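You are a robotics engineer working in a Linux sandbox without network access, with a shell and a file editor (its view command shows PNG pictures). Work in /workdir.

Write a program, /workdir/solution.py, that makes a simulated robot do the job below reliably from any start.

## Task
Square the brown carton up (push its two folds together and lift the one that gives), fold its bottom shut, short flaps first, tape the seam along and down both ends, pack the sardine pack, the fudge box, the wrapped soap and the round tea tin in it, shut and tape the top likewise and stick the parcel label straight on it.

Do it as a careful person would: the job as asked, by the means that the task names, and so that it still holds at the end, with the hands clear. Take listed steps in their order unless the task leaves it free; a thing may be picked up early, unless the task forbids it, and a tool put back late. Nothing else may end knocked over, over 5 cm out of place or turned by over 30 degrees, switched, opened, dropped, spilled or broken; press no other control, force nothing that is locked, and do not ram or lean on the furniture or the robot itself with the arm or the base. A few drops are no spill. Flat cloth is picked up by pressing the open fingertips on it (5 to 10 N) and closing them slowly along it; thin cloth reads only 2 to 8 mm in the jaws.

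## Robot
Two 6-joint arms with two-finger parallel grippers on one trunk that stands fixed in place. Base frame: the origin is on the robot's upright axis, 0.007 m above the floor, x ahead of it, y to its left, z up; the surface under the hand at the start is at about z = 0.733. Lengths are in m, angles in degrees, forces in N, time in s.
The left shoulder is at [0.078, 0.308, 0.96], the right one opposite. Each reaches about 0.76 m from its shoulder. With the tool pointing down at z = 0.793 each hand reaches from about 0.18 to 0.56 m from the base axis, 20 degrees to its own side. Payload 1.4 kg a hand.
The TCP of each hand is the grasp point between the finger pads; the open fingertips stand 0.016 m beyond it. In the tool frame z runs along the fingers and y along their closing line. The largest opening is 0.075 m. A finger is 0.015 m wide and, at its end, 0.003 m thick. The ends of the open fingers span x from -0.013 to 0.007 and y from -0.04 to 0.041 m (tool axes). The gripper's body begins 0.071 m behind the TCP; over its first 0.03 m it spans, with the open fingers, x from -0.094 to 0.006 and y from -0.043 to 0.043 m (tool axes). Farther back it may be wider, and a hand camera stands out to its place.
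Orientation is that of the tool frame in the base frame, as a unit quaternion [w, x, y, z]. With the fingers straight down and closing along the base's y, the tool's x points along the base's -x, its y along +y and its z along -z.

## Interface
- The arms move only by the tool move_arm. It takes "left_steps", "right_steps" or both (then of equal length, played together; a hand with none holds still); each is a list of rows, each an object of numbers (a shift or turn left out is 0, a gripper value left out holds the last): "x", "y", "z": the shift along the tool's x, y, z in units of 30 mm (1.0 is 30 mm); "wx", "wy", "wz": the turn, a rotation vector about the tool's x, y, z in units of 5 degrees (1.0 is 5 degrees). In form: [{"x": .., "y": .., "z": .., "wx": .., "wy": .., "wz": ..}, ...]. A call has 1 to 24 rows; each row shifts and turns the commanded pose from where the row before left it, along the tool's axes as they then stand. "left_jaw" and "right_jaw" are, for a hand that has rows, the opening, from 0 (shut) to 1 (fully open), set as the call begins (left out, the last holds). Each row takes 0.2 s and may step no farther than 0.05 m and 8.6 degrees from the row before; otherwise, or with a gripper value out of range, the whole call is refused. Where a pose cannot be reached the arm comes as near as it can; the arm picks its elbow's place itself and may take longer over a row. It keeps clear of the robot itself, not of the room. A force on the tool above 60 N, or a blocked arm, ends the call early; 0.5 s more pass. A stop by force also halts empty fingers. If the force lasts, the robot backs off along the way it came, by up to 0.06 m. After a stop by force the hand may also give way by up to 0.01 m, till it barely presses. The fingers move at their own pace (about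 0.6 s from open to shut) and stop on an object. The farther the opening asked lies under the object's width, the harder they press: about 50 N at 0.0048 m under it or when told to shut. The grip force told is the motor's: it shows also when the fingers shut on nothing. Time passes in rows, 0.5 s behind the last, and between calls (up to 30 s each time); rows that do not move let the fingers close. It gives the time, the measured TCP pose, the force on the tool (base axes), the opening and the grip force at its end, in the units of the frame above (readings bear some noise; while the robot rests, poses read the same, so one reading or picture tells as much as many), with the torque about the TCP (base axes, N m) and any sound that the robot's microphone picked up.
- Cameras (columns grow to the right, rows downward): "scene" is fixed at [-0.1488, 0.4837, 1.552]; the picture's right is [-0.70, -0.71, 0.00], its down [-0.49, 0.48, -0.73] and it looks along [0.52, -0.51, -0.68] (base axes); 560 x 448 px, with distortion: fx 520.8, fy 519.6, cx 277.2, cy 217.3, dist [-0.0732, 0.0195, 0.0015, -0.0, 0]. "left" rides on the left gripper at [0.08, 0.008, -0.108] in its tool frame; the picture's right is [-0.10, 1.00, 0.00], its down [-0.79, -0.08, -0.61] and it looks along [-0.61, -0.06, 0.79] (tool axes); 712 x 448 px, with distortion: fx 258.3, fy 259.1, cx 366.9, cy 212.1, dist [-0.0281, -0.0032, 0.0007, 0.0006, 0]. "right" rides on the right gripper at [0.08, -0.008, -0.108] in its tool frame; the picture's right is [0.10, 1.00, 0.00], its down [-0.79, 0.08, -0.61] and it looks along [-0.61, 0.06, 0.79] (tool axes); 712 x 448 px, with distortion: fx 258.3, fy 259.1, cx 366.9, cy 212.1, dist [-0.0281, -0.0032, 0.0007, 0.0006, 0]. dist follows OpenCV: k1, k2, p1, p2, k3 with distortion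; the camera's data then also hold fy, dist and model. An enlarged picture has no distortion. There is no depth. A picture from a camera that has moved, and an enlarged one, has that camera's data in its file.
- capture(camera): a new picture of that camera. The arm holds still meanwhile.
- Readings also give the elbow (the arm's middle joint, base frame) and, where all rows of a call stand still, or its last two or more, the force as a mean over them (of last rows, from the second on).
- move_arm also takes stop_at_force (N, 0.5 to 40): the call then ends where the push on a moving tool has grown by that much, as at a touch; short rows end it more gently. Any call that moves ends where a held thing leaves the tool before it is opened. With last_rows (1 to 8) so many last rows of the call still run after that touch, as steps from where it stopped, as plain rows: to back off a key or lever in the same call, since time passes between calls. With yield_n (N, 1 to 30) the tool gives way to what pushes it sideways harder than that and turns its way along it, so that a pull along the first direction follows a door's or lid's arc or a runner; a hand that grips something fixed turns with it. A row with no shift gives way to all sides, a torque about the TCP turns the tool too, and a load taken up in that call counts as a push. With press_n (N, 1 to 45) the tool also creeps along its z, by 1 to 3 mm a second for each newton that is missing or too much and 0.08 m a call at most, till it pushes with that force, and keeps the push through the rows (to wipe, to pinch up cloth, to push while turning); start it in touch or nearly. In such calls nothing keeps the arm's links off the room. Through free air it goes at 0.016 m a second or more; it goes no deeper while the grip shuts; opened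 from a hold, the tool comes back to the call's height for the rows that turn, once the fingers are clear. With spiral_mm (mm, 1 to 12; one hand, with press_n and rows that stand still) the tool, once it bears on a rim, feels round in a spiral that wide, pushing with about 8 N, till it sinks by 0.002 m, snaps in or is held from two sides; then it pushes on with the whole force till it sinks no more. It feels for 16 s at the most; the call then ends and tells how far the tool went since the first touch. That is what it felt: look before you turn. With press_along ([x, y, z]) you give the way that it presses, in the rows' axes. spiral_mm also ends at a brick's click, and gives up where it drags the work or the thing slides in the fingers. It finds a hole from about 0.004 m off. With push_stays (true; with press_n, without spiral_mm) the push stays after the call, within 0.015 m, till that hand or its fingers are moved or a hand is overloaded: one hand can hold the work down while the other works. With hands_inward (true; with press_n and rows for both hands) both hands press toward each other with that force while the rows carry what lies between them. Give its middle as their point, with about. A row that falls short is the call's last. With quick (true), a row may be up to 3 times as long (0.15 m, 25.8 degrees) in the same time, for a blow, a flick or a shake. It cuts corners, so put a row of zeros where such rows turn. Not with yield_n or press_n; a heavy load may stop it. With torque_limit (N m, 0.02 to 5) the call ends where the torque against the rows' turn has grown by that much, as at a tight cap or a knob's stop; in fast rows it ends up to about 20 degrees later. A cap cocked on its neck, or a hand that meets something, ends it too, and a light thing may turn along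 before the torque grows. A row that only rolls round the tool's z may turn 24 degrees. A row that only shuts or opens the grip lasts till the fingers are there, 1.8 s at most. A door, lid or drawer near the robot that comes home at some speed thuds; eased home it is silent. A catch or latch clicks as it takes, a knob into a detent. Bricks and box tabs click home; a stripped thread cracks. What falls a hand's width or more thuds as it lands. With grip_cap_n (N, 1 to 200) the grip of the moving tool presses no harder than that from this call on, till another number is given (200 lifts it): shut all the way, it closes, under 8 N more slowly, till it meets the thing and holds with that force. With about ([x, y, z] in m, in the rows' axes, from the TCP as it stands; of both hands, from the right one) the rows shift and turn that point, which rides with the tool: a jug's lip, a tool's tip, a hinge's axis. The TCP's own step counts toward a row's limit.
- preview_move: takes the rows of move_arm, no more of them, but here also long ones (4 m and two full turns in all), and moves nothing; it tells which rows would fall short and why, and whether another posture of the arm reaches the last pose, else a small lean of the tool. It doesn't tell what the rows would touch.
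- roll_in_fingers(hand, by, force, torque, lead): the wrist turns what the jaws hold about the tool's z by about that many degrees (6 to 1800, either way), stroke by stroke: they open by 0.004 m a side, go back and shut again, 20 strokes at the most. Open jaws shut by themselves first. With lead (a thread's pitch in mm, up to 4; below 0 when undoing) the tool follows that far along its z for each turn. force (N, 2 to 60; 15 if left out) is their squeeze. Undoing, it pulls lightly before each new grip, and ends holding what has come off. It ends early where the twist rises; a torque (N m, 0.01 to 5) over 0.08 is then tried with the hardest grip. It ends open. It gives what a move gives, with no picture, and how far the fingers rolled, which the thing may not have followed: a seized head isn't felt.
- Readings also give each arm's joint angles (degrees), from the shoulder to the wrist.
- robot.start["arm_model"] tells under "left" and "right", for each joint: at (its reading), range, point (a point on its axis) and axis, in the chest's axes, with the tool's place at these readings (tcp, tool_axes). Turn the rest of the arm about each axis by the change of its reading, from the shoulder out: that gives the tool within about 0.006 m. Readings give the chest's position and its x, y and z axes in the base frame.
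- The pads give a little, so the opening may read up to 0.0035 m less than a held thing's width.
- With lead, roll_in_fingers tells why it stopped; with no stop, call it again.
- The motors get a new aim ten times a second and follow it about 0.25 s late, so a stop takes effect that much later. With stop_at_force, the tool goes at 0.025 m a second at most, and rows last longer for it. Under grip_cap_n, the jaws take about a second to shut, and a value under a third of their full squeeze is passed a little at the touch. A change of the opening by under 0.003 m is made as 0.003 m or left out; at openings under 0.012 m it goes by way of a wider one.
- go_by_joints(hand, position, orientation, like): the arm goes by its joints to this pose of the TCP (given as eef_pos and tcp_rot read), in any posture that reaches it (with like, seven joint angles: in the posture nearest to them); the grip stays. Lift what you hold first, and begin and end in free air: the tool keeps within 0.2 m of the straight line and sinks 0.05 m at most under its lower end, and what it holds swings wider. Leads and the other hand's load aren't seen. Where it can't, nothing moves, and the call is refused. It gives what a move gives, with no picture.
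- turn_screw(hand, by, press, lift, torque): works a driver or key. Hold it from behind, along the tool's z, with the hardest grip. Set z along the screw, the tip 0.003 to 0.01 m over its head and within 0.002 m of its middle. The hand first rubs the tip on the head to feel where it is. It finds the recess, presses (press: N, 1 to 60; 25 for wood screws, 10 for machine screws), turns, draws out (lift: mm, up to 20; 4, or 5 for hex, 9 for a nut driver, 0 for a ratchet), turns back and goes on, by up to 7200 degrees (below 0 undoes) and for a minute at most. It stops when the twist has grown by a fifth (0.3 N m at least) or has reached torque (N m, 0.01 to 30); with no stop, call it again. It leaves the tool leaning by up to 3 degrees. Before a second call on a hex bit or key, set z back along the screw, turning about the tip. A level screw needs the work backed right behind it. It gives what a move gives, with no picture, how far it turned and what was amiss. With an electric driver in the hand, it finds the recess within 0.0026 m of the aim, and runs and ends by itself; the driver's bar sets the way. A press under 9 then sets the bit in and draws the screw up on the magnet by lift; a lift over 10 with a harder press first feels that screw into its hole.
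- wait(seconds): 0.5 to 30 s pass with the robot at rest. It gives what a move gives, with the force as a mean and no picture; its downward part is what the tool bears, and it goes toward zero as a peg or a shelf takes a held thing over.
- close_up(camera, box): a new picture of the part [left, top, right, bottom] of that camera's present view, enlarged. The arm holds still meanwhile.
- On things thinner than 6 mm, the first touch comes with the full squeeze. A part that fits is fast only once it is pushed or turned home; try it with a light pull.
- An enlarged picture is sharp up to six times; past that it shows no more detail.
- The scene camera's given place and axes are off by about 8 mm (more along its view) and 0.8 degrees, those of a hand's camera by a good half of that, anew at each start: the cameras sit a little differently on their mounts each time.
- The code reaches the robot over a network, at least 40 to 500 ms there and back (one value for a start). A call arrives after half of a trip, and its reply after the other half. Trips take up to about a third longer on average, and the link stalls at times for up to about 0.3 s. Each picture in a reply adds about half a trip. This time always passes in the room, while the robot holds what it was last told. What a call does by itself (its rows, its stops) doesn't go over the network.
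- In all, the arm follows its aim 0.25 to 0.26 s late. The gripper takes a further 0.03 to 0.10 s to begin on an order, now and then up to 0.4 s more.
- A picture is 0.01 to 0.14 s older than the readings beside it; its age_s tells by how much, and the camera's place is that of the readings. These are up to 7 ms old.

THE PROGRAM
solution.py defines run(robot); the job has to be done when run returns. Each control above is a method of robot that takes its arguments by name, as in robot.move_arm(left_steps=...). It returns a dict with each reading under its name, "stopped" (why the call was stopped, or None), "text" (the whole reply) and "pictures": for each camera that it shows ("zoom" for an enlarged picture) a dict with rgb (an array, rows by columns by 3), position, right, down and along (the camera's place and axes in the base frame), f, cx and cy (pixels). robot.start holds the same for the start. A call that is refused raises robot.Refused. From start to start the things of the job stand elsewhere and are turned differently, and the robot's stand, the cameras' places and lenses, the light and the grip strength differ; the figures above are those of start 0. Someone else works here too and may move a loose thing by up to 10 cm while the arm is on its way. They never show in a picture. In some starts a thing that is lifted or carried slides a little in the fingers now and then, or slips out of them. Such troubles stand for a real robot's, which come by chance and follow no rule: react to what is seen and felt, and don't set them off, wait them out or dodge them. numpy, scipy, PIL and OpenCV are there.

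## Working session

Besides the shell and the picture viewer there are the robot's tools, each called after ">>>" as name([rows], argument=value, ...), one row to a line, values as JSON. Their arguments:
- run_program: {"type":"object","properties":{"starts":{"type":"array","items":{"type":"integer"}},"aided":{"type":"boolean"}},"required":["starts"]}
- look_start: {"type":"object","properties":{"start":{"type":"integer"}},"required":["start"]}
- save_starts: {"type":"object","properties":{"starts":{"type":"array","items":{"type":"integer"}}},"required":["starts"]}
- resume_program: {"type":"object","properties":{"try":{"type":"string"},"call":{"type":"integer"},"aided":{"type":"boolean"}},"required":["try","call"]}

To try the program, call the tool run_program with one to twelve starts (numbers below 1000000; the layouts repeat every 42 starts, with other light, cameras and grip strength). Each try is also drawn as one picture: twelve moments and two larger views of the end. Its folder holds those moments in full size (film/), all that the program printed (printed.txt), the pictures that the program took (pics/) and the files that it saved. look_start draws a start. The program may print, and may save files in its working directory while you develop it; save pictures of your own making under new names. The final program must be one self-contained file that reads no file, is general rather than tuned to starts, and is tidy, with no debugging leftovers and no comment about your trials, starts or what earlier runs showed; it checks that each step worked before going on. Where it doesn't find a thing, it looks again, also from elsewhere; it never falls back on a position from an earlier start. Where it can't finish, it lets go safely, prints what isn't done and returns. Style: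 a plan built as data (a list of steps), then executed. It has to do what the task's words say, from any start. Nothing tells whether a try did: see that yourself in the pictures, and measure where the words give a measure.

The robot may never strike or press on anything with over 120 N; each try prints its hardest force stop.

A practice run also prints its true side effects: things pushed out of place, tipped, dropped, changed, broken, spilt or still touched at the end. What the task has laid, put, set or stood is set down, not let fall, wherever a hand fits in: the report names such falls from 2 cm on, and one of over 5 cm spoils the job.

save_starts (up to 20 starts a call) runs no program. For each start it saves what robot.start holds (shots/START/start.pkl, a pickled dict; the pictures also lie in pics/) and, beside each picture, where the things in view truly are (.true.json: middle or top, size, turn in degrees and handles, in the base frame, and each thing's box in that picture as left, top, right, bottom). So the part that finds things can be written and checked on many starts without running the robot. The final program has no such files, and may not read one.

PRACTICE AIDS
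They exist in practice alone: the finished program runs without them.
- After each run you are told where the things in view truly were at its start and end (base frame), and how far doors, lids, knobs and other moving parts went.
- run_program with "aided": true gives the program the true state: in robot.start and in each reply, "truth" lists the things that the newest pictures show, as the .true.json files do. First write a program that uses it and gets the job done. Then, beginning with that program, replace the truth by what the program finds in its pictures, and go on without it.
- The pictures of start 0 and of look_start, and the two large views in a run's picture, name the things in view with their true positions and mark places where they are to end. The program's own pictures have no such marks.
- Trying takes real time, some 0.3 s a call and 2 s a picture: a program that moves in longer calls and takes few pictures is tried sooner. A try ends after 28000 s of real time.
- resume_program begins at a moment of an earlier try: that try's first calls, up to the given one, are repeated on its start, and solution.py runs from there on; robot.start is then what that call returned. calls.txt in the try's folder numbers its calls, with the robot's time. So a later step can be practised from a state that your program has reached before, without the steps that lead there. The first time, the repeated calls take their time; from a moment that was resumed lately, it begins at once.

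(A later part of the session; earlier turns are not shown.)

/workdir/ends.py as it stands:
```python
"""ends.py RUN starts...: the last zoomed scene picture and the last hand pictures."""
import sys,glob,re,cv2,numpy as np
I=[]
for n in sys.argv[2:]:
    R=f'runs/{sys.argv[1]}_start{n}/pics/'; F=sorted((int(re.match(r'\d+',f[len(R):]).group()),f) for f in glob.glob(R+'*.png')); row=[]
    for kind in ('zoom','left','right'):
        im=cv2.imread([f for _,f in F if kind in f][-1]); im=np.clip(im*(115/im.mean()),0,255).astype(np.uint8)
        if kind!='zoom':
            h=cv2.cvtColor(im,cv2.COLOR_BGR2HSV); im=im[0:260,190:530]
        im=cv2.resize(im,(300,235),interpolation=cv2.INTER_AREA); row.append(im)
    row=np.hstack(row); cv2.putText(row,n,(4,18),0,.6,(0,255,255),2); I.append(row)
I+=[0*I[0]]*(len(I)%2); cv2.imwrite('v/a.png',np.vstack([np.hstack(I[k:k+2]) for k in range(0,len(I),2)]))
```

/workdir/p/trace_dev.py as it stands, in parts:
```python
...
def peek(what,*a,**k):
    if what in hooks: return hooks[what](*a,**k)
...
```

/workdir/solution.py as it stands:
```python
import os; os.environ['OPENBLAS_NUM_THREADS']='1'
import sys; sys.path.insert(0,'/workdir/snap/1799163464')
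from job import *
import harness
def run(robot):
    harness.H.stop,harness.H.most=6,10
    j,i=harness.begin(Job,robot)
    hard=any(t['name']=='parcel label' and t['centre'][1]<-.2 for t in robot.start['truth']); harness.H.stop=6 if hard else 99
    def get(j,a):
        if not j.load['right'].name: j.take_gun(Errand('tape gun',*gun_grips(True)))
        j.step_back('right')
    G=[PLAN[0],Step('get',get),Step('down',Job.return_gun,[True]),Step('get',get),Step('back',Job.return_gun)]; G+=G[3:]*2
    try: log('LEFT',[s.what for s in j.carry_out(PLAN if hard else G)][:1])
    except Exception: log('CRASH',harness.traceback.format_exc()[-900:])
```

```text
truly, parts that move: brown carton left wall turns from 90 (shut) to 0 (open) degrees: 2 at the start, 2 to 135 on the way, 90.8 at the end; brown carton left bottom flap turns from 90 (shut) to 0 (open) degrees: 0 at the start, 0 to 1.4 on the way, 1.4 at the end; brown carton front bottom flap turns from 90 (shut) to 0 (open) degrees: 0 at the start, 0 to 0.8 on the way, 0.6 at the end; brown carton left top flap turns from 90 (shut) to 0 (open) degrees: 0 at the start, 0 to 7.5 on the way, 1.3 at the end; brown carton front top flap turns from 90 (shut) to 0 (open) degrees: 0 at the start, 0 to 1.3 on the way, 1.2 at the end; brown carton back wall turns from 90 (shut) to 0 (open) degrees: 178 at the start, 45 to 178 on the way, 89.2 at the end; brown carton back bottom flap turns from 90 (shut) to 0 (open) degrees: 0 at the start, -9.7 to 0.9 on the way, -1.4 at the end; brown carton back top flap turns from 90 (shut) to 0 (open) degrees: 0 at the start, 0 to 2 on the way, 0.8 at the end
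Could not open the carton and stand it up: a pose was out of reach.

start 411: the program ran to its end; ended at 410 s after 288 calls; force stops 0; side effects: none; picture: runs/137_start411/film.png
truly, at the start (base frame, m): brown carton middle [0.464, -0.326, 0.737], turned -82.0 degrees; sardine pack middle [0.342, 0.17, 0.749], turned 75.0 degrees; brown carton inside top [0.42, -0.332, 0.824], turned -82.0 degrees; fudge box middle [0.335, -0.073, 0.754], turned -28.0 degrees; wrapped soap middle [0.459, 0.112, 0.749], turned -116.0 degrees; round tea tin middle [0.522, -0.128, 0.754], turned 52.0 degrees; parcel label middle [0.613, -0.001, 0.81], turned -88.0 degrees; brown carton left bottom flap middle [0.37, -0.304, 0.744], turned to 0.0 degrees (shut 90.0, open 0.0); brown carton front bottom flap middle [0.371, -0.339, 0.737], turned to 0.0 degrees (shut 90.0, open 0.0); brown carton left wall middle [0.459, -0.291, 0.744], turned to 2.0 degrees (shut 90.0, open 0.0); brown carton left top flap middle [0.548, -0.279, 0.744], turned to 0.0 degrees (shut 90.0, open 0.0); brown carton front top flap middle [0.557, -0.313, 0.737], turned to 0.0 degrees (shut 90.0, open 0.0); brown carton back bottom flap middle [0.395, -0.507, 0.747], turned to 0.0 degrees (shut 90.0, open 0.0); brown carton back wall middle [0.487, -0.494, 0.747], turned to 178.0 degrees (shut 90.0, open 0.0); brown carton back top flap middle [0.58, -0.481, 0.747], turned to 0.0 degrees (shut 90.0, open 0.0)
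truly, at the end (base frame, m): brown carton middle [0.464, -0.326, 0.737], turned -82.0 degrees; sardine pack middle [0.342, 0.17, 0.749], turned 75.0 degrees; brown carton inside top [0.42, -0.332, 0.824], turned -82.0 degrees; fudge box middle [0.335, -0.073, 0.754], turned -28.0 degrees; wrapped soap middle [0.459, 0.112, 0.749], turned -116.0 degrees; round tea tin middle [0.522, -0.128, 0.754], turned 52.0 degrees; parcel label middle [0.613, -0.001, 0.81], turned -88.0 degrees; brown carton back bottom flap middle [0.395, -0.507, 0.747], turned to 0.0 degrees (shut 90.0, open 0.0); brown carton front bottom flap middle [0.371, -0.339, 0.737], turned to 0.0 degrees (shut 90.0, open 0.0); brown carton left bottom flap middle [0.37, -0.304, 0.744], turned to 0.0 degrees (shut 90.0, open 0.0); brown carton back wall middle [0.487, -0.494, 0.747], turned to 178.0 degrees (shut 90.0, open 0.0); label feeder middle [0.639, 0.0, 0.773], turned -88.0 degrees; brown carton left wall middle [0.459, -0.291, 0.744], turned to 2.0 degrees (shut 90.0, open 0.0); brown carton back top flap middle [0.58, -0.481, 0.747], turned to 0.0 degrees (shut 90.0, open 0.0); brown carton left top flap middle [0.548, -0.279, 0.744], turned to 0.0 degrees (shut 90.0, open 0.0); blue tape gun middle [0.512, -0.698, 0.764], turned 12.0 degrees
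truly, parts that move: brown carton left bottom flap turns from 90 (shut) to 0 (open) degrees: 0 at the start, 0 to 0 on the way, 0 at the end; brown carton front bottom flap turns from 90 (shut) to 0 (open) degrees: 0 at the start, 0 to 0 on the way, 0 at the end; brown carton left wall turns from 90 (shut) to 0 (open) degrees: 2 at the start, 2 to 2 on the way, 2 at the end; brown carton left top flap turns from 90 (shut) to 0 (open) degrees: 0 at the start, 0 to 0 on the way, 0 at the end; brown carton front top flap turns from 90 (shut) to 0 (open) degrees: 0 at the start, 0 to 0 on the way, 0 at the end; brown carton back bottom flap turns from 90 (shut) to 0 (open) degrees: 0 at the start, 0 to 0 on the way, 0 at the end; brown carton back wall turns from 90 (shut) to 0 (open) degrees: 178 at the start, 178 to 178 on the way, 178 at the end; brown carton back top flap turns from 90 (shut) to 0 (open) degrees: 0 at the start, 0 to 0 on the way, 0 at the end

start 33: the program ran to its end; ended at 432 s after 286 calls; force stops 0; side effects: none; picture: runs/137_start33/film.png
truly, at the start (base frame, m): brown carton middle [0.464, -0.326, 0.737], turned -82.0 degrees; sardine pack middle [0.342, 0.17, 0.749], turned 75.0 degrees; brown carton inside top [0.42, -0.332, 0.824], turned -82.0 degrees; fudge box middle [0.335, -0.073, 0.754], turned -28.0 degrees; wrapped soap middle [0.459, 0.112, 0.749], turned -116.0 degrees; round tea tin middle [0.522, -0.128, 0.754], turned 52.0 degrees; parcel label middle [0.613, -0.001, 0.81], turned -88.0 degrees; brown carton left bottom flap middle [0.37, -0.304, 0.744], turned to 0.0 degrees (shut 90.0, open 0.0); brown carton front bottom flap middle [0.371, -0.339, 0.737], turned to 0.0 degrees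 (shut 90.0, open 0.0); brown carton left wall middle [0.459, -0.291, 0.744], turned to 2.0 degrees (shut 90.0, open 0.0); brown carton back bottom flap middle [0.395, -0.507, 0.747], turned to 0.0 degrees (shut 90.0, open 0.0); brown carton left top flap middle [0.548, -0.279, 0.744], turned to 0.0 degrees (shut 90.0, open 0.0); brown carton front top flap middle [0.557, -0.313, 0.737], turned to 0.0 degrees (shut 90.0, open 0.0); brown carton back wall middle [0.487, -0.494, 0.747], turned to 178.0 degrees (shut 90.0, open 0.0); brown carton right bottom flap middle [0.403, -0.542, 0.74], turned to -0.0 degrees (shut 90.0, open 0.0); brown carton right wall middle [0.492, -0.529, 0.74], turned to 2.0 degrees (shut 90.0, open 0.0)
truly, at the end (base frame, m): brown carton middle [0.464, -0.326, 0.737], turned -82.0 degrees; sardine pack middle [0.342, 0.17, 0.749], turned 75.0 degrees; brown carton inside top [0.42, -0.332, 0.824], turned -82.0 degrees; fudge box middle [0.335, -0.073, 0.754], turned -28.0 degrees; wrapped soap middle [0.459, 0.112, 0.749], turned -116.0 degrees; round tea tin middle [0.522, -0.128, 0.754], turned 52.0 degrees; parcel label middle [0.613, -0.001, 0.81], turned -88.0 degrees; brown carton back bottom flap middle [0.395, -0.507, 0.747], turned to 0.0 degrees (shut 90.0, open 0.0); brown carton right bottom flap middle [0.403, -0.542, 0.74], turned to -0.0 degrees (shut 90.0, open 0.0); brown carton front bottom flap middle [0.371, -0.339, 0.737], turned to 0.0 degrees (shut 90.0, open 0.0); brown carton left bottom flap middle [0.37, -0.304, 0.744], turned to 0.0 degrees (shut 90.0, open 0.0); brown carton back wall middle [0.487, -0.494, 0.747], turned to 178.0 degrees (shut 90.0, open 0.0); brown carton right wall middle [0.492, -0.529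, 0.74], turned to 2.0 degrees (shut 90.0, open 0.0); label feeder middle [0.639, 0.0, 0.773], turned -88.0 degrees; brown carton left wall middle [0.459, -0.291, 0.744], turned to 2.0 degrees (shut 90.0, open 0.0); brown carton back top flap middle [0.58, -0.481, 0.747], turned to 0.0 degrees (shut 90.0, open 0.0)
truly, parts that move: brown carton left bottom flap turns from 90 (shut) to 0 (open) degrees: 0 at the start, 0 to 0 on the way, 0 at the end; brown carton front bottom flap turns from 90 (shut) to 0 (open) degrees: 0 at the start, 0 to 0 on the way, 0 at the end; brown carton left wall turns from 90 (shut) to 0 (open) degrees: 2 at the start, 2 to 2 on the way, 2 at the end; brown carton back bottom flap turns from 90 (shut) to 0 (open) degrees: 0 at the start, 0 to 0 on the way, 0 at the end; brown carton left top flap turns from 90 (shut) to 0 (open) degrees: 0 at the start, 0 to 0 on the way, 0 at the end; brown carton front top flap turns from 90 (shut) to 0 (open) degrees: 0 at the start, 0 to 0 on the way, 0 at the end; brown carton back wall turns from 90 (shut) to 0 (open) degrees: 178 at the start, 178 to 178 on the way, 178 at the end; brown carton right bottom flap turns from 90 (shut) to 0 (open) degrees: -0 at the start, -0 to -0 on the way, -0 at the end

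start 201: the program ran to its end; ended at 472 s after 371 calls; force stops 0; side effects: none; picture: runs/137_start201/film.png
truly, at the start (base frame, m): brown carton middle [0.464, -0.326, 0.737], turned -82.0 degrees; sardine pack middle [0.342, 0.171, 0.749], turned 75.0 degrees; brown carton inside top [0.42, -0.332, 0.824], turned -82.0 degrees; fudge box middle [0.335, -0.073, 0.754], turned -28.0 degrees; wrapped soap middle [0.459, 0.112, 0.749], turned -116.0 degrees; round tea tin middle [0.522, -0.128, 0.754], turned 52.0 degrees; parcel label middle [0.613, 0.0, 0.81], turned -88.0 degrees; brown carton left bottom flap middle [0.37, -0.304, 0.744], turned to 0.0 degrees (shut 90.0, open 0.0); brown carton front bottom flap middle [0.371, -0.339, 0.737], turned to 0.0 degrees (shut 90.0, open 0.0); brown carton left wall middle [0.459, -0.291, 0.744], turned to 2.0 degrees (shut 90.0, open 0.0); brown carton back bottom flap middle [0.395, -0.507, 0.747], turned to 0.0 degrees (shut 90.0, open 0.0); brown carton left top flap middle [0.548, -0.279, 0.744], turned to 0.0 degrees (shut 90.0, open 0.0); brown carton front top flap middle [0.557, -0.313, 0.737], turned to 0.0 degrees (shut 90.0, open 0.0); brown carton back wall middle [0.488, -0.494, 0.747], turned to 178.0 degrees (shut 90.0, open 0.0); brown carton back top flap middle [0.581, -0.481, 0.747], turned to 0.0 degrees (shut 90.0, open 0.0)
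truly, at the end (base frame, m): brown carton middle [0.464, -0.326, 0.737], turned -82.0 degrees; sardine pack middle [0.342, 0.171, 0.749], turned 75.0 degrees; brown carton inside top [0.42, -0.332, 0.824], turned -82.0 degrees; fudge box middle [0.335, -0.073, 0.754], turned -28.0 degrees; wrapped soap middle [0.459, 0.112, 0.749], turned -116.0 degrees; round tea tin middle [0.522, -0.128, 0.754], turned 52.0 degrees; parcel label middle [0.613, 0.0, 0.81], turned -88.0 degrees; brown carton back bottom flap middle [0.395, -0.507, 0.747], turned to 0.0 degrees (shut 90.0, open 0.0); brown carton front bottom flap middle [0.371, -0.339, 0.737], turned to 0.0 degrees (shut 90.0, open 0.0); brown carton left bottom flap middle [0.37, -0.304, 0.744], turned to 0.0 degrees (shut 90.0, open 0.0); brown carton back wall middle [0.488, -0.494, 0.747], turned to 178.0 degrees (shut 90.0, open 0.0); label feeder middle [0.639, 0.0, 0.773], turned -88.0 degrees; brown carton left wall middle [0.459, -0.291, 0.744], turned to 2.0 degrees (shut 90.0, open 0.0); brown carton left top flap middle [0.548, -0.279, 0.744], turned to 0.0 degrees (shut 90.0, open 0.0); brown carton back top flap middle [0.581, -0.481, 0.747], turned to 0.0 degrees (shut 90.0, open 0.0); blue tape gun middle [0.511, -0.699, 0.764], turned 13.0 degrees
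truly, parts that move: brown carton left bottom flap turns from 90 (shut) to 0 (open) degrees: 0 at the start, 0 to 0 on the way, 0 at the end; brown carton front bottom flap turns from 90 (shut) to 0 (open) degrees: 0 at the start, 0 to 0 on the way, 0 at the end; brown carton left wall turns from 90 (shut) to 0 (open) degrees: 2 at the start, 2 to 2 on the way, 2 at the end; brown carton back bottom flap turns from 90 (shut) to 0 (open) degrees: 0 at the start, 0 to 0 on the way, 0 at the end; brown carton left top flap turns from 90 (shut) to 0 (open) degrees: 0 at the start, 0 to 0 on the way, 0 at the end; brown carton front top flap turns from 90 (shut) to 0 (open) degrees: 0 at the start, 0 to 0 on the way, 0 at the end; brown carton back wall turns from 90 (shut) to 0 (open) degrees: 178 at the start, 178 to 178 on the way, 178 at the end; brown carton back top flap turns from 90 (shut) to 0 (open) degrees: 0 at the start, 0 to 0 on the way, 0 at the end

start 403: the program ran to its end; ended at 451 s after 308 calls; force stops 0; side effects: none; picture: runs/137_start403/film.png
truly, at the start (base frame, m): brown carton middle [0.534, -0.347, 0.737], turned -94.0 degrees; sardine pack middle [0.37, 0.06, 0.75], turned 55.0 degrees; brown carton inside top [0.489, -0.344, 0.824], turned -94.0 degrees; fudge box middle [0.4, -0.096, 0.755], turned 102.0 degrees; wrapped soap middle [0.509, 0.004, 0.749], turned 175.0 degrees; round tea tin middle [0.513, -0.162, 0.754], turned -92.0 degrees; parcel label middle [0.621, -0.076, 0.81], turned -113.0 degrees; brown carton front bottom flap middle [0.44, -0.34, 0.737], turned to 0.0 degrees (shut 90.0, open 0.0); brown carton left bottom flap middle [0.446, -0.306, 0.744], turned to 0.0 degrees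 (shut 90.0, open 0.0); brown carton back bottom flap middle [0.428, -0.51, 0.747], turned to 0.0 degrees (shut 90.0, open 0.0); brown carton right bottom flap middle [0.43, -0.545, 0.74], turned to -0.0 degrees (shut 90.0, open 0.0); brown carton left wall middle [0.536, -0.312, 0.744], turned to 2.0 degrees (shut 90.0, open 0.0); brown carton back wall middle [0.522, -0.516, 0.747], turned to 178.0 degrees (shut 90.0, open 0.0); brown carton right wall middle [0.519, -0.552, 0.74], turned to 2.0 degrees (shut 90.0, open 0.0); brown carton left top flap middle [0.626, -0.318, 0.744], turned to 0.0 degrees (shut 90.0, open 0.0); brown carton front top flap middle [0.627, -0.353, 0.737], turned to 0.0 degrees (shut 90.0, open 0.0)
truly, at the end (base frame, m): brown carton middle [0.534, -0.347, 0.737], turned -94.0 degrees; sardine pack middle [0.37, 0.06, 0.75], turned 55.0 degrees; brown carton inside top [0.489, -0.344, 0.824], turned -94.0 degrees; fudge box middle [0.4, -0.096, 0.755], turned 102.0 degrees; wrapped soap middle [0.509, 0.004, 0.749], turned 175.0 degrees; round tea tin middle [0.513, -0.162, 0.754], turned -92.0 degrees; parcel label middle [0.621, -0.076, 0.81], turned -113.0 degrees; brown carton back bottom flap middle [0.428, -0.51, 0.747], turned to 0.0 degrees (shut 90.0, open 0.0); brown carton right bottom flap middle [0.43, -0.545, 0.74], turned to -0.0 degrees (shut 90.0, open 0.0); brown carton back wall middle [0.522, -0.516, 0.747], turned to 178.0 degrees (shut 90.0, open 0.0); brown carton right wall middle [0.519, -0.552, 0.74], turned to 2.0 degrees (shut 90.0, open 0.0); brown carton front bottom flap middle [0.44, -0.34, 0.737], turned to 0.0 degrees (shut 90.0, open 0.0); brown carton left bottom flap middle [0.446, -0.306, 0.744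], turned to 0.0 degrees (shut 90.0, open 0.0); label feeder middle [0.645, -0.086, 0.773], turned -113.0 degrees; brown carton back top flap middle [0.615, -0.523, 0.747], turned to 0.0 degrees (shut 90.0, open 0.0); brown carton right top flap middle [0.609, -0.558, 0.74], turned to -0.0 degrees (shut 90.0, open 0.0)
truly, parts that move: brown carton front bottom flap turns from 90 (shut) to 0 (open) degrees: 0 at the start, 0 to 0 on the way, 0 at the end; brown carton left bottom flap turns from 90 (shut) to 0 (open) degrees: 0 at the start, 0 to 0 on the way, 0 at the end; brown carton back bottom flap turns from 90 (shut) to 0 (open) degrees: 0 at the start, 0 to 0 on the way, 0 at the end; brown carton right bottom flap turns from 90 (shut) to 0 (open) degrees: -0 at the start, -0 to -0 on the way, -0 at the end; brown carton left wall turns from 90 (shut) to 0 (open) degrees: 2 at the start, 2 to 2 on the way, 2 at the end; brown carton back wall turns from 90 (shut) to 0 (open) degrees: 178 at the start, 178 to 178 on the way, 178 at the end; brown carton right wall turns from 90 (shut) to 0 (open) degrees: 2 at the start, 2 to 2 on the way, 2 at the end; brown carton left top flap turns from 90 (shut) to 0 (open) degrees: 0 at the start, 0 to 0 on the way, 0 at the end

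start 277: the program ran to its end; ended at 567 s after 343 calls; force stops 0; side effects: none; picture: runs/137_start277/film.png
truly, at the start (base frame, m): brown carton middle [0.534, -0.347, 0.737], turned -94.0 degrees; sardine pack middle [0.37, 0.06, 0.75], turned 55.0 degrees; brown carton inside top [0.489, -0.344, 0.824], turned -94.0 degrees; fudge box middle [0.4, -0.096, 0.755], turned 102.0 degrees; wrapped soap middle [0.509, 0.004, 0.749], turned 175.0 degrees; round tea tin middle [0.513, -0.162, 0.754], turned -92.0 degrees; parcel label middle [0.621, -0.076, 0.81], turned -113.0 degrees; brown carton left bottom flap middle [0.446, -0.306, 0.744], turned to 0.0 degrees (shut 90.0, open 0.0); brown carton front bottom flap middle [0.44, -0.34, 0.737], turned to 0.0 degrees (shut 90.0, open 0.0); brown carton back bottom flap middle [0.428, -0.51, 0.747], turned to 0.0 degrees (shut 90.0, open 0.0); brown carton left wall middle [0.536, -0.312, 0.744], turned to 2.0 degrees (shut 90.0, open 0.0); brown carton right bottom flap middle [0.43, -0.545, 0.74], turned to -0.0 degrees (shut 90.0, open 0.0); brown carton back wall middle [0.522, -0.516, 0.747], turned to 178.0 degrees (shut 90.0, open 0.0); brown carton left top flap middle [0.626, -0.318, 0.744], turned to 0.0 degrees (shut 90.0, open 0.0); brown carton front top flap middle [0.627, -0.353, 0.737], turned to 0.0 degrees (shut 90.0, open 0.0)
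truly, at the end (base frame, m): brown carton middle [0.534, -0.347, 0.737], turned -94.0 degrees; sardine pack middle [0.37, 0.06, 0.75], turned 55.0 degrees; brown carton inside top [0.489, -0.344, 0.824], turned -94.0 degrees; fudge box middle [0.4, -0.096, 0.755], turned 102.0 degrees; wrapped soap middle [0.509, 0.004, 0.749], turned 175.0 degrees; round tea tin middle [0.513, -0.162, 0.754], turned -92.0 degrees; parcel label middle [0.621, -0.076, 0.81], turned -113.0 degrees; brown carton back bottom flap middle [0.428, -0.51, 0.747], turned to 0.0 degrees (shut 90.0, open 0.0); brown carton back wall middle [0.522, -0.516, 0.747], turned to 178.0 degrees (shut 90.0, open 0.0); label feeder middle [0.645, -0.086, 0.773], turned -113.0 degrees; brown carton front bottom flap middle [0.44, -0.34, 0.737], turned to 0.0 degrees (shut 90.0, open 0.0); brown carton left bottom flap middle [0.446, -0.306, 0.744], turned to 0.0 degrees (shut 90.0, open 0.0); brown carton back top flap middle [0.615, -0.523, 0.747], turned to 0.0 degrees (shut 90.0, open 0.0); brown carton left wall middle [0.536, -0.312, 0.744], turned to 2.0 degrees (shut 90.0, open 0.0); blue tape gun middle [0.422, -0.825, 0.764], turned 21.0 degrees; brown carton left top flap middle [0.626, -0.318, 0.744], turned to 0.0 degrees (shut 90.0, open 0.0)
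truly, parts that move: brown carton left bottom flap turns from 90 (shut) to 0 (open) degrees: 0 at the start, 0 to 0 on the way, 0 at the end; brown carton front bottom flap turns from 90 (shut) to 0 (open) degrees: 0 at the start, 0 to 0 on the way, 0 at the end; brown carton back bottom flap turns from 90 (shut) to 0 (open) degrees: 0 at the start, 0 to 0 on the way, 0 at the end; brown carton left wall turns from 90 (shut) to 0 (open) degrees: 2 at the start, 2 to 2 on the way, 2 at the end; brown carton right bottom flap turns from 90 (shut) to 0 (open) degrees: -0 at the start, -0 to -0 on the way, -0 at the end; brown carton back wall turns from 90 (shut) to 0 (open) degrees: 178 at the start, 178 to 178 on the way, 178 at the end; brown carton left top flap turns from 90 (shut) to 0 (open) degrees: 0 at the start, 0 to 0 on the way, 0 at the end; brown carton front top flap turns from 90 (shut) to 0 (open) degrees: 0 at the start, 0 to 0 on the way, 0 at the end
Could not get: stopped in row 7 (right hand): the held thing left the tool; the commanded pose is now the measured one.

start 404: the program ran to its end; ended at 550 s after 384 calls; force stops 0; side effects: none; picture: runs/137_start404/film.png
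truly, at the start (base frame, m): brown carton middle [0.482, -0.251, 0.742], turned -47.0 degrees; sardine pack middle [0.361, 0.168, 0.753], turned 54.0 degrees; brown carton inside top [0.45, -0.282, 0.828], turned -47.0 degrees; fudge box middle [0.425, -0.029, 0.759], turned 170.0 degrees; wrapped soap middle [0.506, 0.107, 0.754], turned -136.0 degrees; round tea tin middle [0.507, 0.245, 0.759], turned 35.0 degrees; parcel label middle [0.624, 0.083, 0.815], turned -113.0 degrees; brown carton left bottom flap middle [0.392, -0.287, 0.749], turned to 0.0 degrees (shut 90.0, open 0.0); brown carton left wall middle [0.458, -0.226, 0.749], turned to 2.0 degrees (shut 90.0, open 0.0); brown carton front bottom flap middle [0.414, -0.315, 0.742], turned to 0.1 degrees (shut 90.0, open 0.0); brown carton left top flap middle [0.524, -0.164, 0.749], turned to 0.0 degrees (shut 90.0, open 0.0); brown carton front top flap middle [0.551, -0.187, 0.742], turned to 0.0 degrees (shut 90.0, open 0.0); label feeder middle [0.648, 0.073, 0.777], turned -113.0 degrees; brown carton back bottom flap middle [0.529, -0.44, 0.751], turned to 0.0 degrees (shut 90.0, open 0.0); brown carton back wall middle [0.598, -0.376, 0.751], turned to 178.0 degrees (shut 90.0, open 0.0)
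truly, at the end (base frame, m): brown carton middle [0.482, -0.251, 0.742], turned -47.0 degrees; sardine pack middle [0.361, 0.168, 0.753], turned 54.0 degrees; brown carton inside top [0.45, -0.282, 0.828], turned -47.0 degrees; fudge box middle [0.425, -0.029, 0.759], turned 170.0 degrees; wrapped soap middle [0.506, 0.107, 0.754], turned -136.0 degrees; round tea tin middle [0.507, 0.245, 0.759], turned 35.0 degrees; parcel label middle [0.624, 0.083, 0.815], turned -113.0 degrees; brown carton left bottom flap middle [0.392, -0.287, 0.749], turned to 0.0 degrees (shut 90.0, open 0.0); brown carton front bottom flap middle [0.414, -0.315, 0.742], turned to 0.1 degrees (shut 90.0, open 0.0); brown carton back bottom flap middle [0.529, -0.44, 0.751], turned to 0.0 degrees (shut 90.0, open 0.0); brown carton left wall middle [0.458, -0.226, 0.749], turned to 2.0 degrees (shut 90.0, open 0.0); brown carton right bottom flap middle [0.556, -0.463, 0.745], turned to 0.1 degrees (shut 90.0, open 0.0); label feeder middle [0.648, 0.073, 0.777], turned -113.0 degrees; brown carton left top flap middle [0.524, -0.164, 0.749], turned to 0.0 degrees (shut 90.0, open 0.0); blue tape gun middle [0.509, -0.624, 0.769], turned -1.0 degrees; brown carton back wall middle [0.598, -0.376, 0.751], turned to 178.0 degrees (shut 90.0, open 0.0)
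truly, parts that move: brown carton left bottom flap turns from 90 (shut) to 0 (open) degrees: 0 at the start, 0 to 0 on the way, 0 at the end; brown carton left wall turns from 90 (shut) to 0 (open) degrees: 2 at the start, 2 to 2 on the way, 2 at the end; brown carton front bottom flap turns from 90 (shut) to 0 (open) degrees: 0.1 at the start, 0.1 to 0.1 on the way, 0.1 at the end; brown carton left top flap turns from 90 (shut) to 0 (open) degrees: 0 at the start, 0 to 0 on the way, 0 at the end; brown carton front top flap turns from 90 (shut) to 0 (open) degrees: 0 at the start, 0 to 0 on the way, 0 at the end; brown carton back bottom flap turns from 90 (shut) to 0 (open) degrees: 0 at the start, 0 to 0 on the way, 0 at the end; brown carton back wall turns from 90 (shut) to 0 (open) degrees: 178 at the start, 178 to 178 on the way, 178 at the end; brown carton back top flap turns from 90 (shut) to 0 (open) degrees: -0 at the start, -0 to -0 on the way, -0 at the end

start 405: the program ran to its end; ended at 257 s after 190 calls; force stops 0; side effects: none; picture: runs/137_start405/film.png
truly, at the start (base frame, m): brown carton middle [0.463, -0.193, 0.751], turned -81.0 degrees; sardine pack middle [0.264, 0.27, 0.762], turned 137.0 degrees; brown carton inside top [0.419, -0.2, 0.837], turned -81.0 degrees; fudge box middle [0.258, 0.009, 0.767], turned 115.0 degrees; wrapped soap middle [0.47, 0.239, 0.763], turned 141.0 degrees; round tea tin middle [0.332, 0.166, 0.769], turned 57.0 degrees; parcel label middle [0.445, 0.077, 0.824], turned -61.0 degrees; brown carton left bottom flap middle [0.368, -0.172, 0.758], turned to 0.0 degrees (shut 90.0, open 0.0); brown carton front bottom flap middle [0.37, -0.207, 0.751], turned to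 0.0 degrees (shut 90.0, open 0.0); brown carton left wall middle [0.457, -0.158, 0.758], turned to 2.0 degrees (shut 90.0, open 0.0); brown carton back bottom flap middle [0.396, -0.375, 0.761], turned to 0.0 degrees (shut 90.0, open 0.0); brown carton back wall middle [0.489, -0.361, 0.761], turned to 178.0 degrees (shut 90.0, open 0.0); brown carton left top flap middle [0.546, -0.145, 0.758], turned to 0.0 degrees (shut 90.0, open 0.0); brown carton right bottom flap middle [0.405, -0.409, 0.754], turned to -0.0 degrees (shut 90.0, open 0.0); brown carton front top flap middle [0.555, -0.179, 0.751], turned to 0.0 degrees (shut 90.0, open 0.0); brown carton right wall middle [0.494, -0.396, 0.754], turned to 2.0 degrees (shut 90.0, open 0.0)
truly, at the end (base frame, m): brown carton middle [0.463, -0.193, 0.751], turned -81.0 degrees; sardine pack middle [0.264, 0.27, 0.762], turned 137.0 degrees; brown carton inside top [0.419, -0.2, 0.837], turned -81.0 degrees; fudge box middle [0.258, 0.009, 0.767], turned 115.0 degrees; wrapped soap middle [0.47, 0.239, 0.763], turned 141.0 degrees; round tea tin middle [0.332, 0.166, 0.769], turned 57.0 degrees; parcel label middle [0.445, 0.077, 0.824], turned -61.0 degrees; brown carton back bottom flap middle [0.396, -0.375, 0.761], turned to 0.0 degrees (shut 90.0, open 0.0); brown carton right bottom flap middle [0.405, -0.409, 0.754], turned to -0.0 degrees (shut 90.0, open 0.0); label feeder middle [0.468, 0.09, 0.786], turned -61.0 degrees; brown carton back wall middle [0.489, -0.361, 0.761], turned to 178.0 degrees (shut 90.0, open 0.0); brown carton right wall middle [0.494, -0.396, 0.754], turned to 2.0 degrees (shut 90.0, open 0.0); brown carton front bottom flap middle [0.37, -0.207, 0.751], turned to 0.0 degrees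 (shut 90.0, open 0.0); blue tape gun middle [0.433, -0.577, 0.778], turned 24.0 degrees; brown carton left bottom flap middle [0.368, -0.172, 0.758], turned to 0.0 degrees (shut 90.0, open 0.0); brown carton back top flap middle [0.581, -0.347, 0.761], turned to 0.0 degrees (shut 90.0, open 0.0)
truly, parts that move: brown carton left bottom flap turns from 90 (shut) to 0 (open) degrees: 0 at the start, 0 to 0 on the way, 0 at the end; brown carton front bottom flap turns from 90 (shut) to 0 (open) degrees: 0 at the start, 0 to 0 on the way, 0 at the end; brown carton left wall turns from 90 (shut) to 0 (open) degrees: 2 at the start, 2 to 2 on the way, 2 at the end; brown carton back bottom flap turns from 90 (shut) to 0 (open) degrees: 0 at the start, 0 to 0 on the way, 0 at the end; brown carton back wall turns from 90 (shut) to 0 (open) degrees: 178 at the start, 178 to 178 on the way, 178 at the end; brown carton left top flap turns from 90 (shut) to 0 (open) degrees: 0 at the start, 0 to 0 on the way, 0 at the end; brown carton right bottom flap turns from 90 (shut) to 0 (open) degrees: -0 at the start, -0 to -0 on the way, -0 at the end; brown carton front top flap turns from 90 (shut) to 0 (open) degrees: 0 at the start, 0 to 0 on the way, 0 at the end
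```

```bash
cd /workdir; for r in runs/137_start*; do echo -n "$r: "; grep -h "gun is off by" $r/log.txt | awk '{printf "%s/%s  ", $6, $7}'; grep -c "CRASH" $r/log.txt; done; grep -h "held tape gun" runs/137_start411/log.txt | cut -c1-70 | head -6; python3 build.py; cp solution.py snap/built_138.py; grep -c "#D\|peek(" solution.py; python3 -c "import solution; print(len(solution.PLAN))"; python3 ends.py 136 400 401 403 404 405 406 407 408 409 410
```

```text
runs/137_start201: 46/5.14  48/5.38  37/5.79  1/3.52  52/4.64  36/5.24  3/2.82  43/5.19  27/4.79  0
runs/137_start276: 0
runs/137_start277: 76/16.9  82/14.6  15/2.75  92/14.3  16/2.14  84/14.5  17/1.88  0
runs/137_start318: 0
runs/137_start33: 37/5.12  39/4.51  34/7.82  38/3.99  26/6.36  34/4.91  0
runs/137_start402: 0
runs/137_start403: 95/16.2  93/14.1  18/1.45  91/15  24/2.4  83/14.9  22/3.48  0
runs/137_start404: 57/20.1  2/0.699  56/19.9  3/0.65  55/19.8  2/0.343  55/20.2  4/1  0
runs/137_start405: 13/4.55  13/5.44  13/5.25  13/5.21  0
runs/137_start411: 37/3.09  46/4.16  21/6.13  50/4.59  24/5.62  47/3.27  21/5.84  0
62    held tape gun 0.491 177 [-8 -1 9] [0 -1 -0] (ERR [1 -3 4] roller
88    held tape gun 0.45 206 [3 -1 -2] [-0 5 0] (ERR [-0 -3 3] roller 
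95    held tape gun 0.472 171 [-1 -0 2] [-0 -3 -0] (ERR [2 -4 3] rolle
122    held tape gun 0.552 124 [-4 -1 2] [0 -3 -0] (ERR [1 -3 3] rolle
129    held tape gun 0.467 165 [1 0 0] [-0 0 0] (ERR [1 -3 2] roller [
154    held tape gun 0.563 212 [-2 0 5] [0 5 0] (ERR [1 -1 2] roller [
twice: set() set() unused: []
/workdir/solution.py 3108 lines
0
28
```

View /workdir/v/a.png

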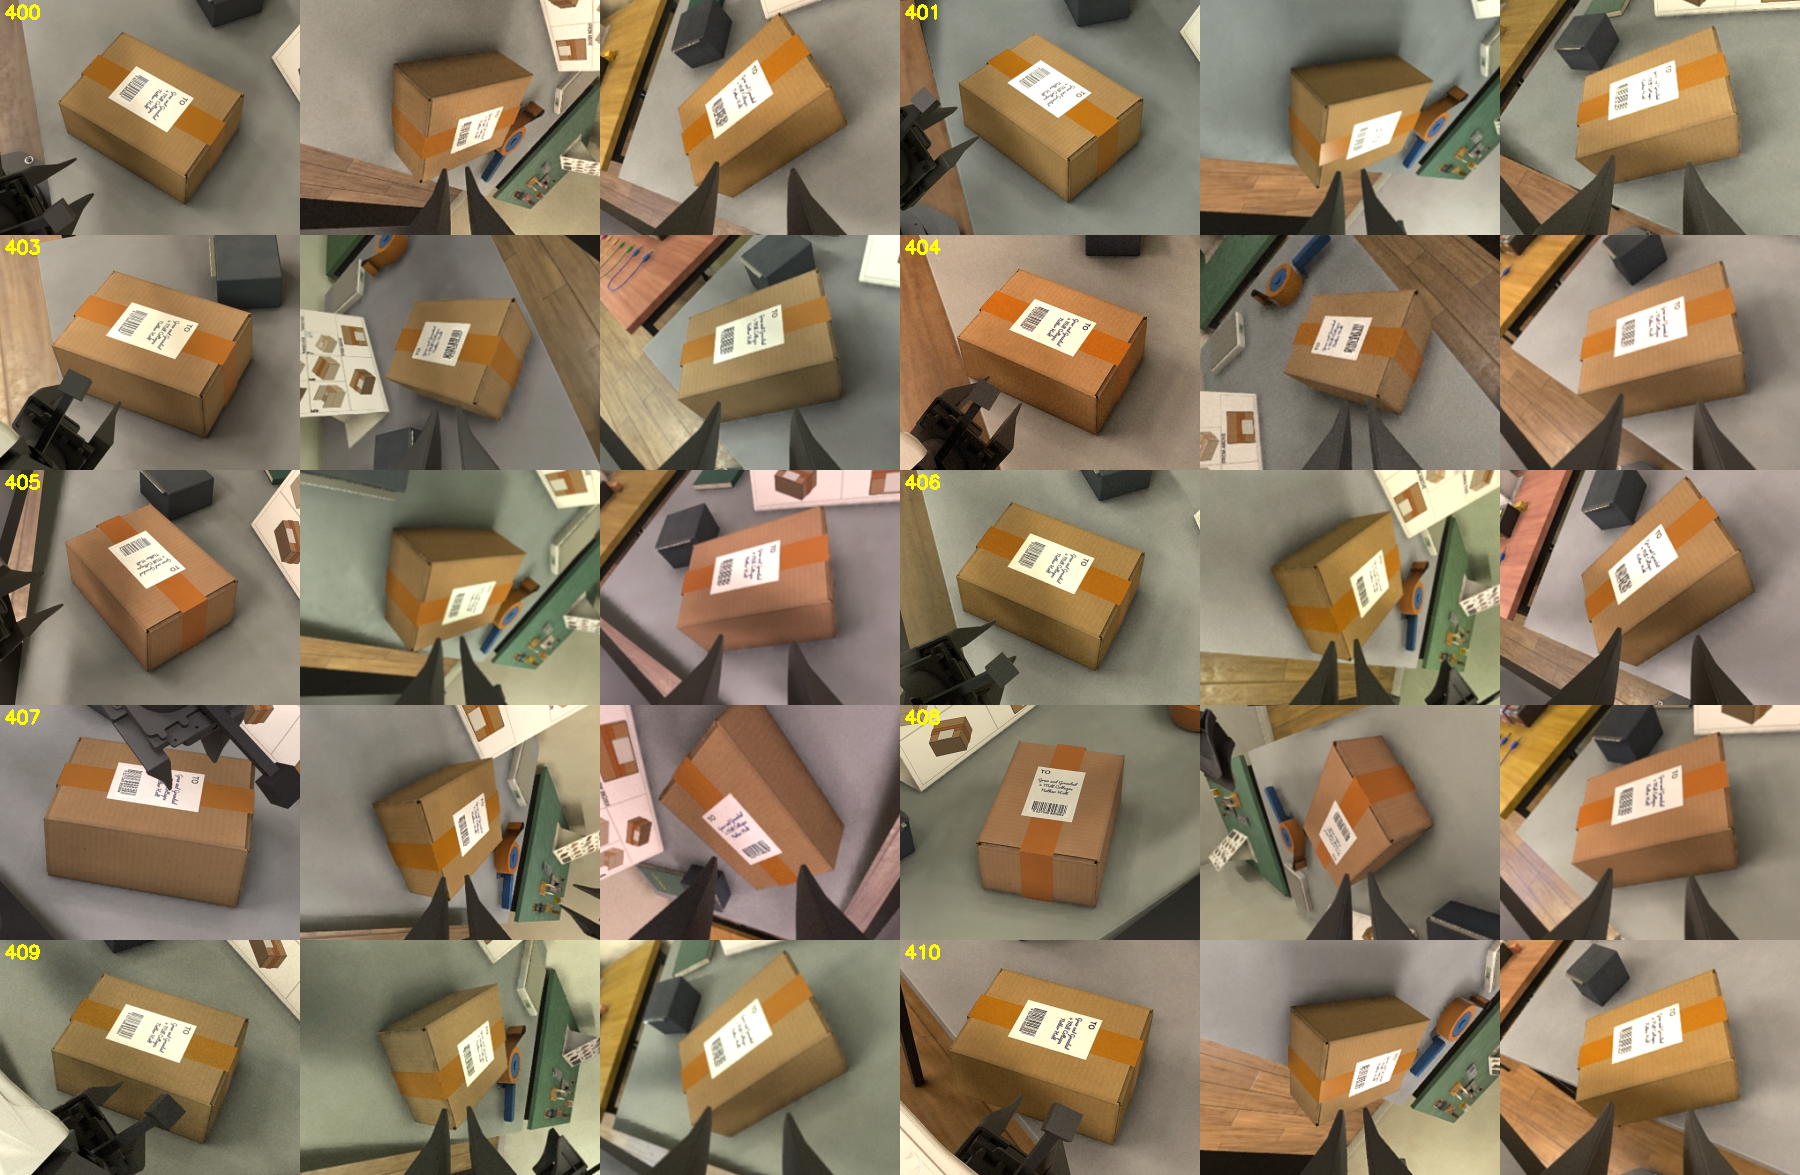

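>>> run_program(starts=[412,413,414,415,416,417,418,419,420,421,422,423], aided=false)

```text
start 412: the program ran to its end; ended at 1806 s after 1406 calls; force stops 0; side effects: none; picture: runs/138_start412/film.png
truly, at the start (base frame, m): brown carton middle [0.386, -0.246, 0.735], turned -85.0 degrees; sardine pack middle [0.399, 0.148, 0.746], turned 164.0 degrees; brown carton inside top [0.341, -0.251, 0.821], turned -85.0 degrees; fudge box middle [0.328, -0.046, 0.752], turned -28.0 degrees; wrapped soap middle [0.546, -0.05, 0.747], turned -95.0 degrees; round tea tin middle [0.452, -0.055, 0.751], turned -116.0 degrees; parcel label middle [0.633, -0.065, 0.808], turned -112.0 degrees; brown carton left bottom flap middle [0.293, -0.22, 0.742], turned to 0.0 degrees (shut 90.0, open 0.0); brown carton front bottom flap middle [0.292, -0.255, 0.735], turned to 0.0 degrees (shut 90.0, open 0.0); brown carton left wall middle [0.382, -0.211, 0.742], turned to 2.0 degrees (shut 90.0, open 0.0); brown carton back bottom flap middle [0.308, -0.424, 0.744], turned to 0.0 degrees (shut 90.0, open 0.0); brown carton back wall middle [0.402, -0.415, 0.744], turned to 178.0 degrees (shut 90.0, open 0.0); brown carton left top flap middle [0.472, -0.203, 0.742], turned to 0.0 degrees (shut 90.0, open 0.0); brown carton front top flap middle [0.479, -0.237, 0.735], turned to 0.0 degrees (shut 90.0, open 0.0); brown carton back top flap middle [0.495, -0.407, 0.744], turned to 0.0 degrees (shut 90.0, open 0.0); blue tape gun middle [0.373, -0.647, 0.762], turned 16.0 degrees
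truly, at the end (base frame, m): brown carton middle [0.473, -0.144, 0.785], turned -49.0 degrees; parcel label middle [0.411, -0.205, 0.838], turned -139.0 degrees; brown carton back top flap middle [0.376, -0.23, 0.836], turned to 90.2 degrees (shut 90.0, open 0.0); brown carton back wall middle [0.343, -0.259, 0.785], turned to 90.1 degrees (shut 90.0, open 0.0); brown carton right top flap middle [0.46, -0.26, 0.832], turned to 89.9 degrees (shut 90.0, open 0.0); brown carton left top flap middle [0.356, -0.142, 0.832], turned to 89.9 degrees (shut 90.0, open 0.0); brown carton left wall middle [0.328, -0.11, 0.785], turned to 89.9 degrees (shut 90.0, open 0.0); brown carton right wall middle [0.489, -0.293, 0.785], turned to 89.9 degrees (shut 90.0, open 0.0); brown carton front top flap middle [0.441, -0.172, 0.836], turned to 90.2 degrees (shut 90.0, open 0.0); blue tape gun middle [0.367, -0.642, 0.762], turned 18.0 degrees; label feeder middle [0.657, -0.075, 0.77], turned -112.0 degrees
truly, parts that move: brown carton left bottom flap turns from 90 (shut) to 0 (open) degrees: 0 at the start, -3.5 to 134.9 on the way, 89.7 at the end; brown carton front bottom flap turns from 90 (shut) to 0 (open) degrees: 0 at the start, -2.9 to 90.3 on the way, 90 at the end; brown carton left wall turns from 90 (shut) to 0 (open) degrees: 2 at the start, 2 to 135 on the way, 89.9 at the end; brown carton back bottom flap turns from 90 (shut) to 0 (open) degrees: 0 at the start, -17.6 to 90.3 on the way, 90 at the end; brown carton back wall turns from 90 (shut) to 0 (open) degrees: 178 at the start, 45 to 178 on the way, 90.1 at the end; brown carton left top flap turns from 90 (shut) to 0 (open) degrees: 0 at the start, 0 to 119.3 on the way, 89.9 at the end; brown carton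 front top flap turns from 90 (shut) to 0 (open) degrees: 0 at the start, -0.1 to 90.3 on the way, 90.2 at the end; brown carton back top flap turns from 90 (shut) to 0 (open) degrees: 0 at the start, -17.9 to 90.3 on the way, 90.2 at the end
The parcel is packed, taped and labelled.

start 413: the program ran to its end; ended at 1600 s after 924 calls; force stops 0; side effects: none; picture: runs/138_start413/film.png
truly, at the start (base frame, m): brown carton middle [0.473, -0.244, 0.752], turned -99.0 degrees; sardine pack middle [0.438, 0.149, 0.763], turned -29.0 degrees; brown carton inside top [0.429, -0.238, 0.838], turned -99.0 degrees; fudge box middle [0.612, 0.124, 0.767], turned -19.0 degrees; wrapped soap middle [0.528, -0.022, 0.764], turned -83.0 degrees; round tea tin middle [0.437, -0.005, 0.768], turned -5.0 degrees; parcel label middle [0.636, -0.006, 0.825], turned -99.0 degrees; brown carton left bottom flap middle [0.389, -0.196, 0.758], turned to 0.0 degrees (shut 90.0, open 0.0); brown carton front bottom flap middle [0.38, -0.23, 0.752], turned to 0.0 degrees (shut 90.0, open 0.0); brown carton left wall middle [0.478, -0.21, 0.758], turned to 2.0 degrees (shut 90.0, open 0.0); brown carton back bottom flap middle [0.355, -0.398, 0.761], turned to 0.0 degrees (shut 90.0, open 0.0); brown carton right bottom flap middle [0.353, -0.434, 0.755], turned to -0.0 degrees (shut 90.0, open 0.0); brown carton back wall middle [0.447, -0.412, 0.761], turned to 178.0 degrees (shut 90.0, open 0.0); brown carton left top flap middle [0.567, -0.223, 0.758], turned to 0.0 degrees (shut 90.0, open 0.0); brown carton front top flap middle [0.566, -0.259, 0.752], turned to 0.0 degrees (shut 90.0, open 0.0); brown carton right wall middle [0.442, -0.447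, 0.755], turned to 2.0 degrees (shut 90.0, open 0.0)
truly, at the end (base frame, m): brown carton middle [0.374, -0.243, 0.886], turned -57.0 degrees; sardine pack middle [0.438, 0.149, 0.763], turned -29.0 degrees; fudge box middle [0.612, 0.124, 0.767], turned -19.0 degrees; wrapped soap middle [0.399, 0.073, 0.764], turned 0.0 degrees; round tea tin middle [0.381, 0.008, 0.768], turned -65.0 degrees; parcel label middle [0.636, -0.006, 0.825], turned -99.0 degrees; brown carton front bottom flap middle [0.392, -0.232, 0.975], turned to 28.8 degrees (shut 90.0, open 0.0); brown carton right bottom flap middle [0.489, -0.262, 0.936], turned to 86.3 degrees (shut 90.0, open 0.0); brown carton left bottom flap middle [0.405, -0.129, 0.936], turned to 86.6 degrees (shut 90.0, open 0.0); brown carton left wall middle [0.381, -0.093, 0.886], turned to 90.1 degrees (shut 90.0, open 0.0); brown carton back bottom flap middle [0.497, -0.164, 0.97], turned to 40.2 degrees (shut 90.0, open 0.0); brown carton right wall middle [0.513, -0.298, 0.886], turned to 90.1 degrees (shut 90.0, open 0.0); brown carton back wall middle [0.52, -0.149, 0.886], turned to 89.9 degrees (shut 90.0, open 0.0); brown carton front top flap middle [0.375, -0.242, 0.792], turned to 1.6 degrees (shut 90.0, open 0.0); brown carton left top flap middle [0.382, -0.094, 0.796], turned to 1.4 degrees (shut 90.0, open 0.0); brown carton right top flap middle [0.513, -0.299, 0.796], turned to -0.6 degrees (shut 90.0, open 0.0)
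truly, parts that move: brown carton left bottom flap turns from 90 (shut) to 0 (open) degrees: 0 at the start, -1.4 to 134.7 on the way, 86.6 at the end; brown carton front bottom flap turns from 90 (shut) to 0 (open) degrees: 0 at the start, -6.2 to 51.5 on the way, 28.8 at the end; brown carton left wall turns from 90 (shut) to 0 (open) degrees: 2 at the start, 2 to 135 on the way, 90.1 at the end; brown carton back bottom flap turns from 90 (shut) to 0 (open) degrees: 0 at the start, -8 to 70.6 on the way, 40.2 at the end; brown carton right bottom flap turns from 90 (shut) to 0 (open) degrees: -0 at the start, -2.5 to 135.8 on the way, 86.3 at the end; brown carton back wall turns from 90 (shut) to 0 (open) degrees: 178 at the start, 45 to 178 on the way, 89.9 at the end; brown carton left top flap turns from 90 (shut) to 0 (open) degrees: 0 at the start, 0 to 2.3 on the way, 1.4 at the end; brown carton front top flap turns from 90 (shut) to 0 (open) degrees: 0 at the start, 0 to 9 on the way, 1.6 at the end
Could not lay the flat carton handy: stopped in row 6 (left hand): the held thing left the tool; the commanded pose is now the measured one.
Could not fold the long bottom flaps: the carton is not as it should be.
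Could not fold the long bottom flaps: the carton is not as it should be.
Could not fold the long bottom flaps: the carton is not as it should be.
Could not fold the long bottom flaps: the carton is not as it should be.
Could not fold the long bottom flaps: the carton is not as it should be.
Could not fold the long bottom flaps: the carton is not as it should be.
Not done: fold the long bottom flaps; set the carton handy for taping; tape the bottom; put the tape gun down; turn the carton over; pack the sardine pack; pack the fudge box; pack the wrapped soap; pack the tea tin; set the carton handy for folding; crease the short top flaps; fold the short top flaps; fold the long top flaps; set the carton handy for taping; tape the top; put the tape gun back; take the label; lay the label on the carton; press the label down.

start 414: the program ran to its end; ended at 2048 s after 1566 calls; force stops 0; side effects: none; picture: runs/138_start414/film.png
truly, at the start (base frame, m): brown carton middle [0.463, -0.101, 0.745], turned -67.0 degrees; sardine pack middle [0.35, 0.304, 0.756], turned 52.0 degrees; brown carton inside top [0.422, -0.118, 0.832], turned -67.0 degrees; fudge box middle [0.472, 0.352, 0.76], turned 176.0 degrees; wrapped soap middle [0.475, 0.152, 0.757], turned 65.0 degrees; round tea tin middle [0.341, 0.137, 0.763], turned 114.0 degrees; parcel label middle [0.566, 0.201, 0.819], turned -88.0 degrees; brown carton left bottom flap middle [0.366, -0.104, 0.752], turned to 0.0 degrees (shut 90.0, open 0.0); brown carton front bottom flap middle [0.376, -0.137, 0.745], turned to 0.0 degrees (shut 90.0, open 0.0); brown carton left wall middle [0.449, -0.068, 0.752], turned to 2.0 degrees (shut 90.0, open 0.0); brown carton left top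 flap middle [0.532, -0.033, 0.752], turned to 0.0 degrees (shut 90.0, open 0.0); brown carton front top flap middle [0.549, -0.064, 0.745], turned to 0.0 degrees (shut 90.0, open 0.0); brown carton back bottom flap middle [0.443, -0.294, 0.755], turned to 0.0 degrees (shut 90.0, open 0.0); brown carton back wall middle [0.529, -0.257, 0.755], turned to 178.0 degrees (shut 90.0, open 0.0); brown carton right bottom flap middle [0.46, -0.325, 0.748], turned to -0.0 degrees (shut 90.0, open 0.0); brown carton right wall middle [0.543, -0.29, 0.748], turned to 2.0 degrees (shut 90.0, open 0.0)
truly, at the end (base frame, m): brown carton middle [0.504, -0.134, 0.796], turned -51.0 degrees; parcel label middle [0.438, -0.186, 0.848], turned -142.0 degrees; brown carton back top flap middle [0.402, -0.215, 0.846], turned to 90.2 degrees (shut 90.0, open 0.0); brown carton back wall middle [0.368, -0.242, 0.796], turned to 90.1 degrees (shut 90.0, open 0.0); brown carton right top flap middle [0.485, -0.25, 0.843], turned to 89.9 degrees (shut 90.0, open 0.0); brown carton left top flap middle [0.387, -0.127, 0.843], turned to 89.9 degrees (shut 90.0, open 0.0); brown carton left wall middle [0.36, -0.093, 0.796], turned to 89.9 degrees (shut 90.0, open 0.0); brown carton back bottom flap middle [0.402, -0.215, 0.745], turned to 90.0 degrees (shut 90.0, open 0.0); brown carton front top flap middle [0.47, -0.161, 0.846], turned to 90.2 degrees (shut 90.0, open 0.0); brown carton right wall middle [0.512, -0.284, 0.796], turned to 89.9 degrees (shut 90.0, open 0.0); label feeder middle [0.592, 0.202, 0.781], turned -88.0 degrees; blue tape gun middle [0.526, -0.545, 0.772], turned 2.0 degrees
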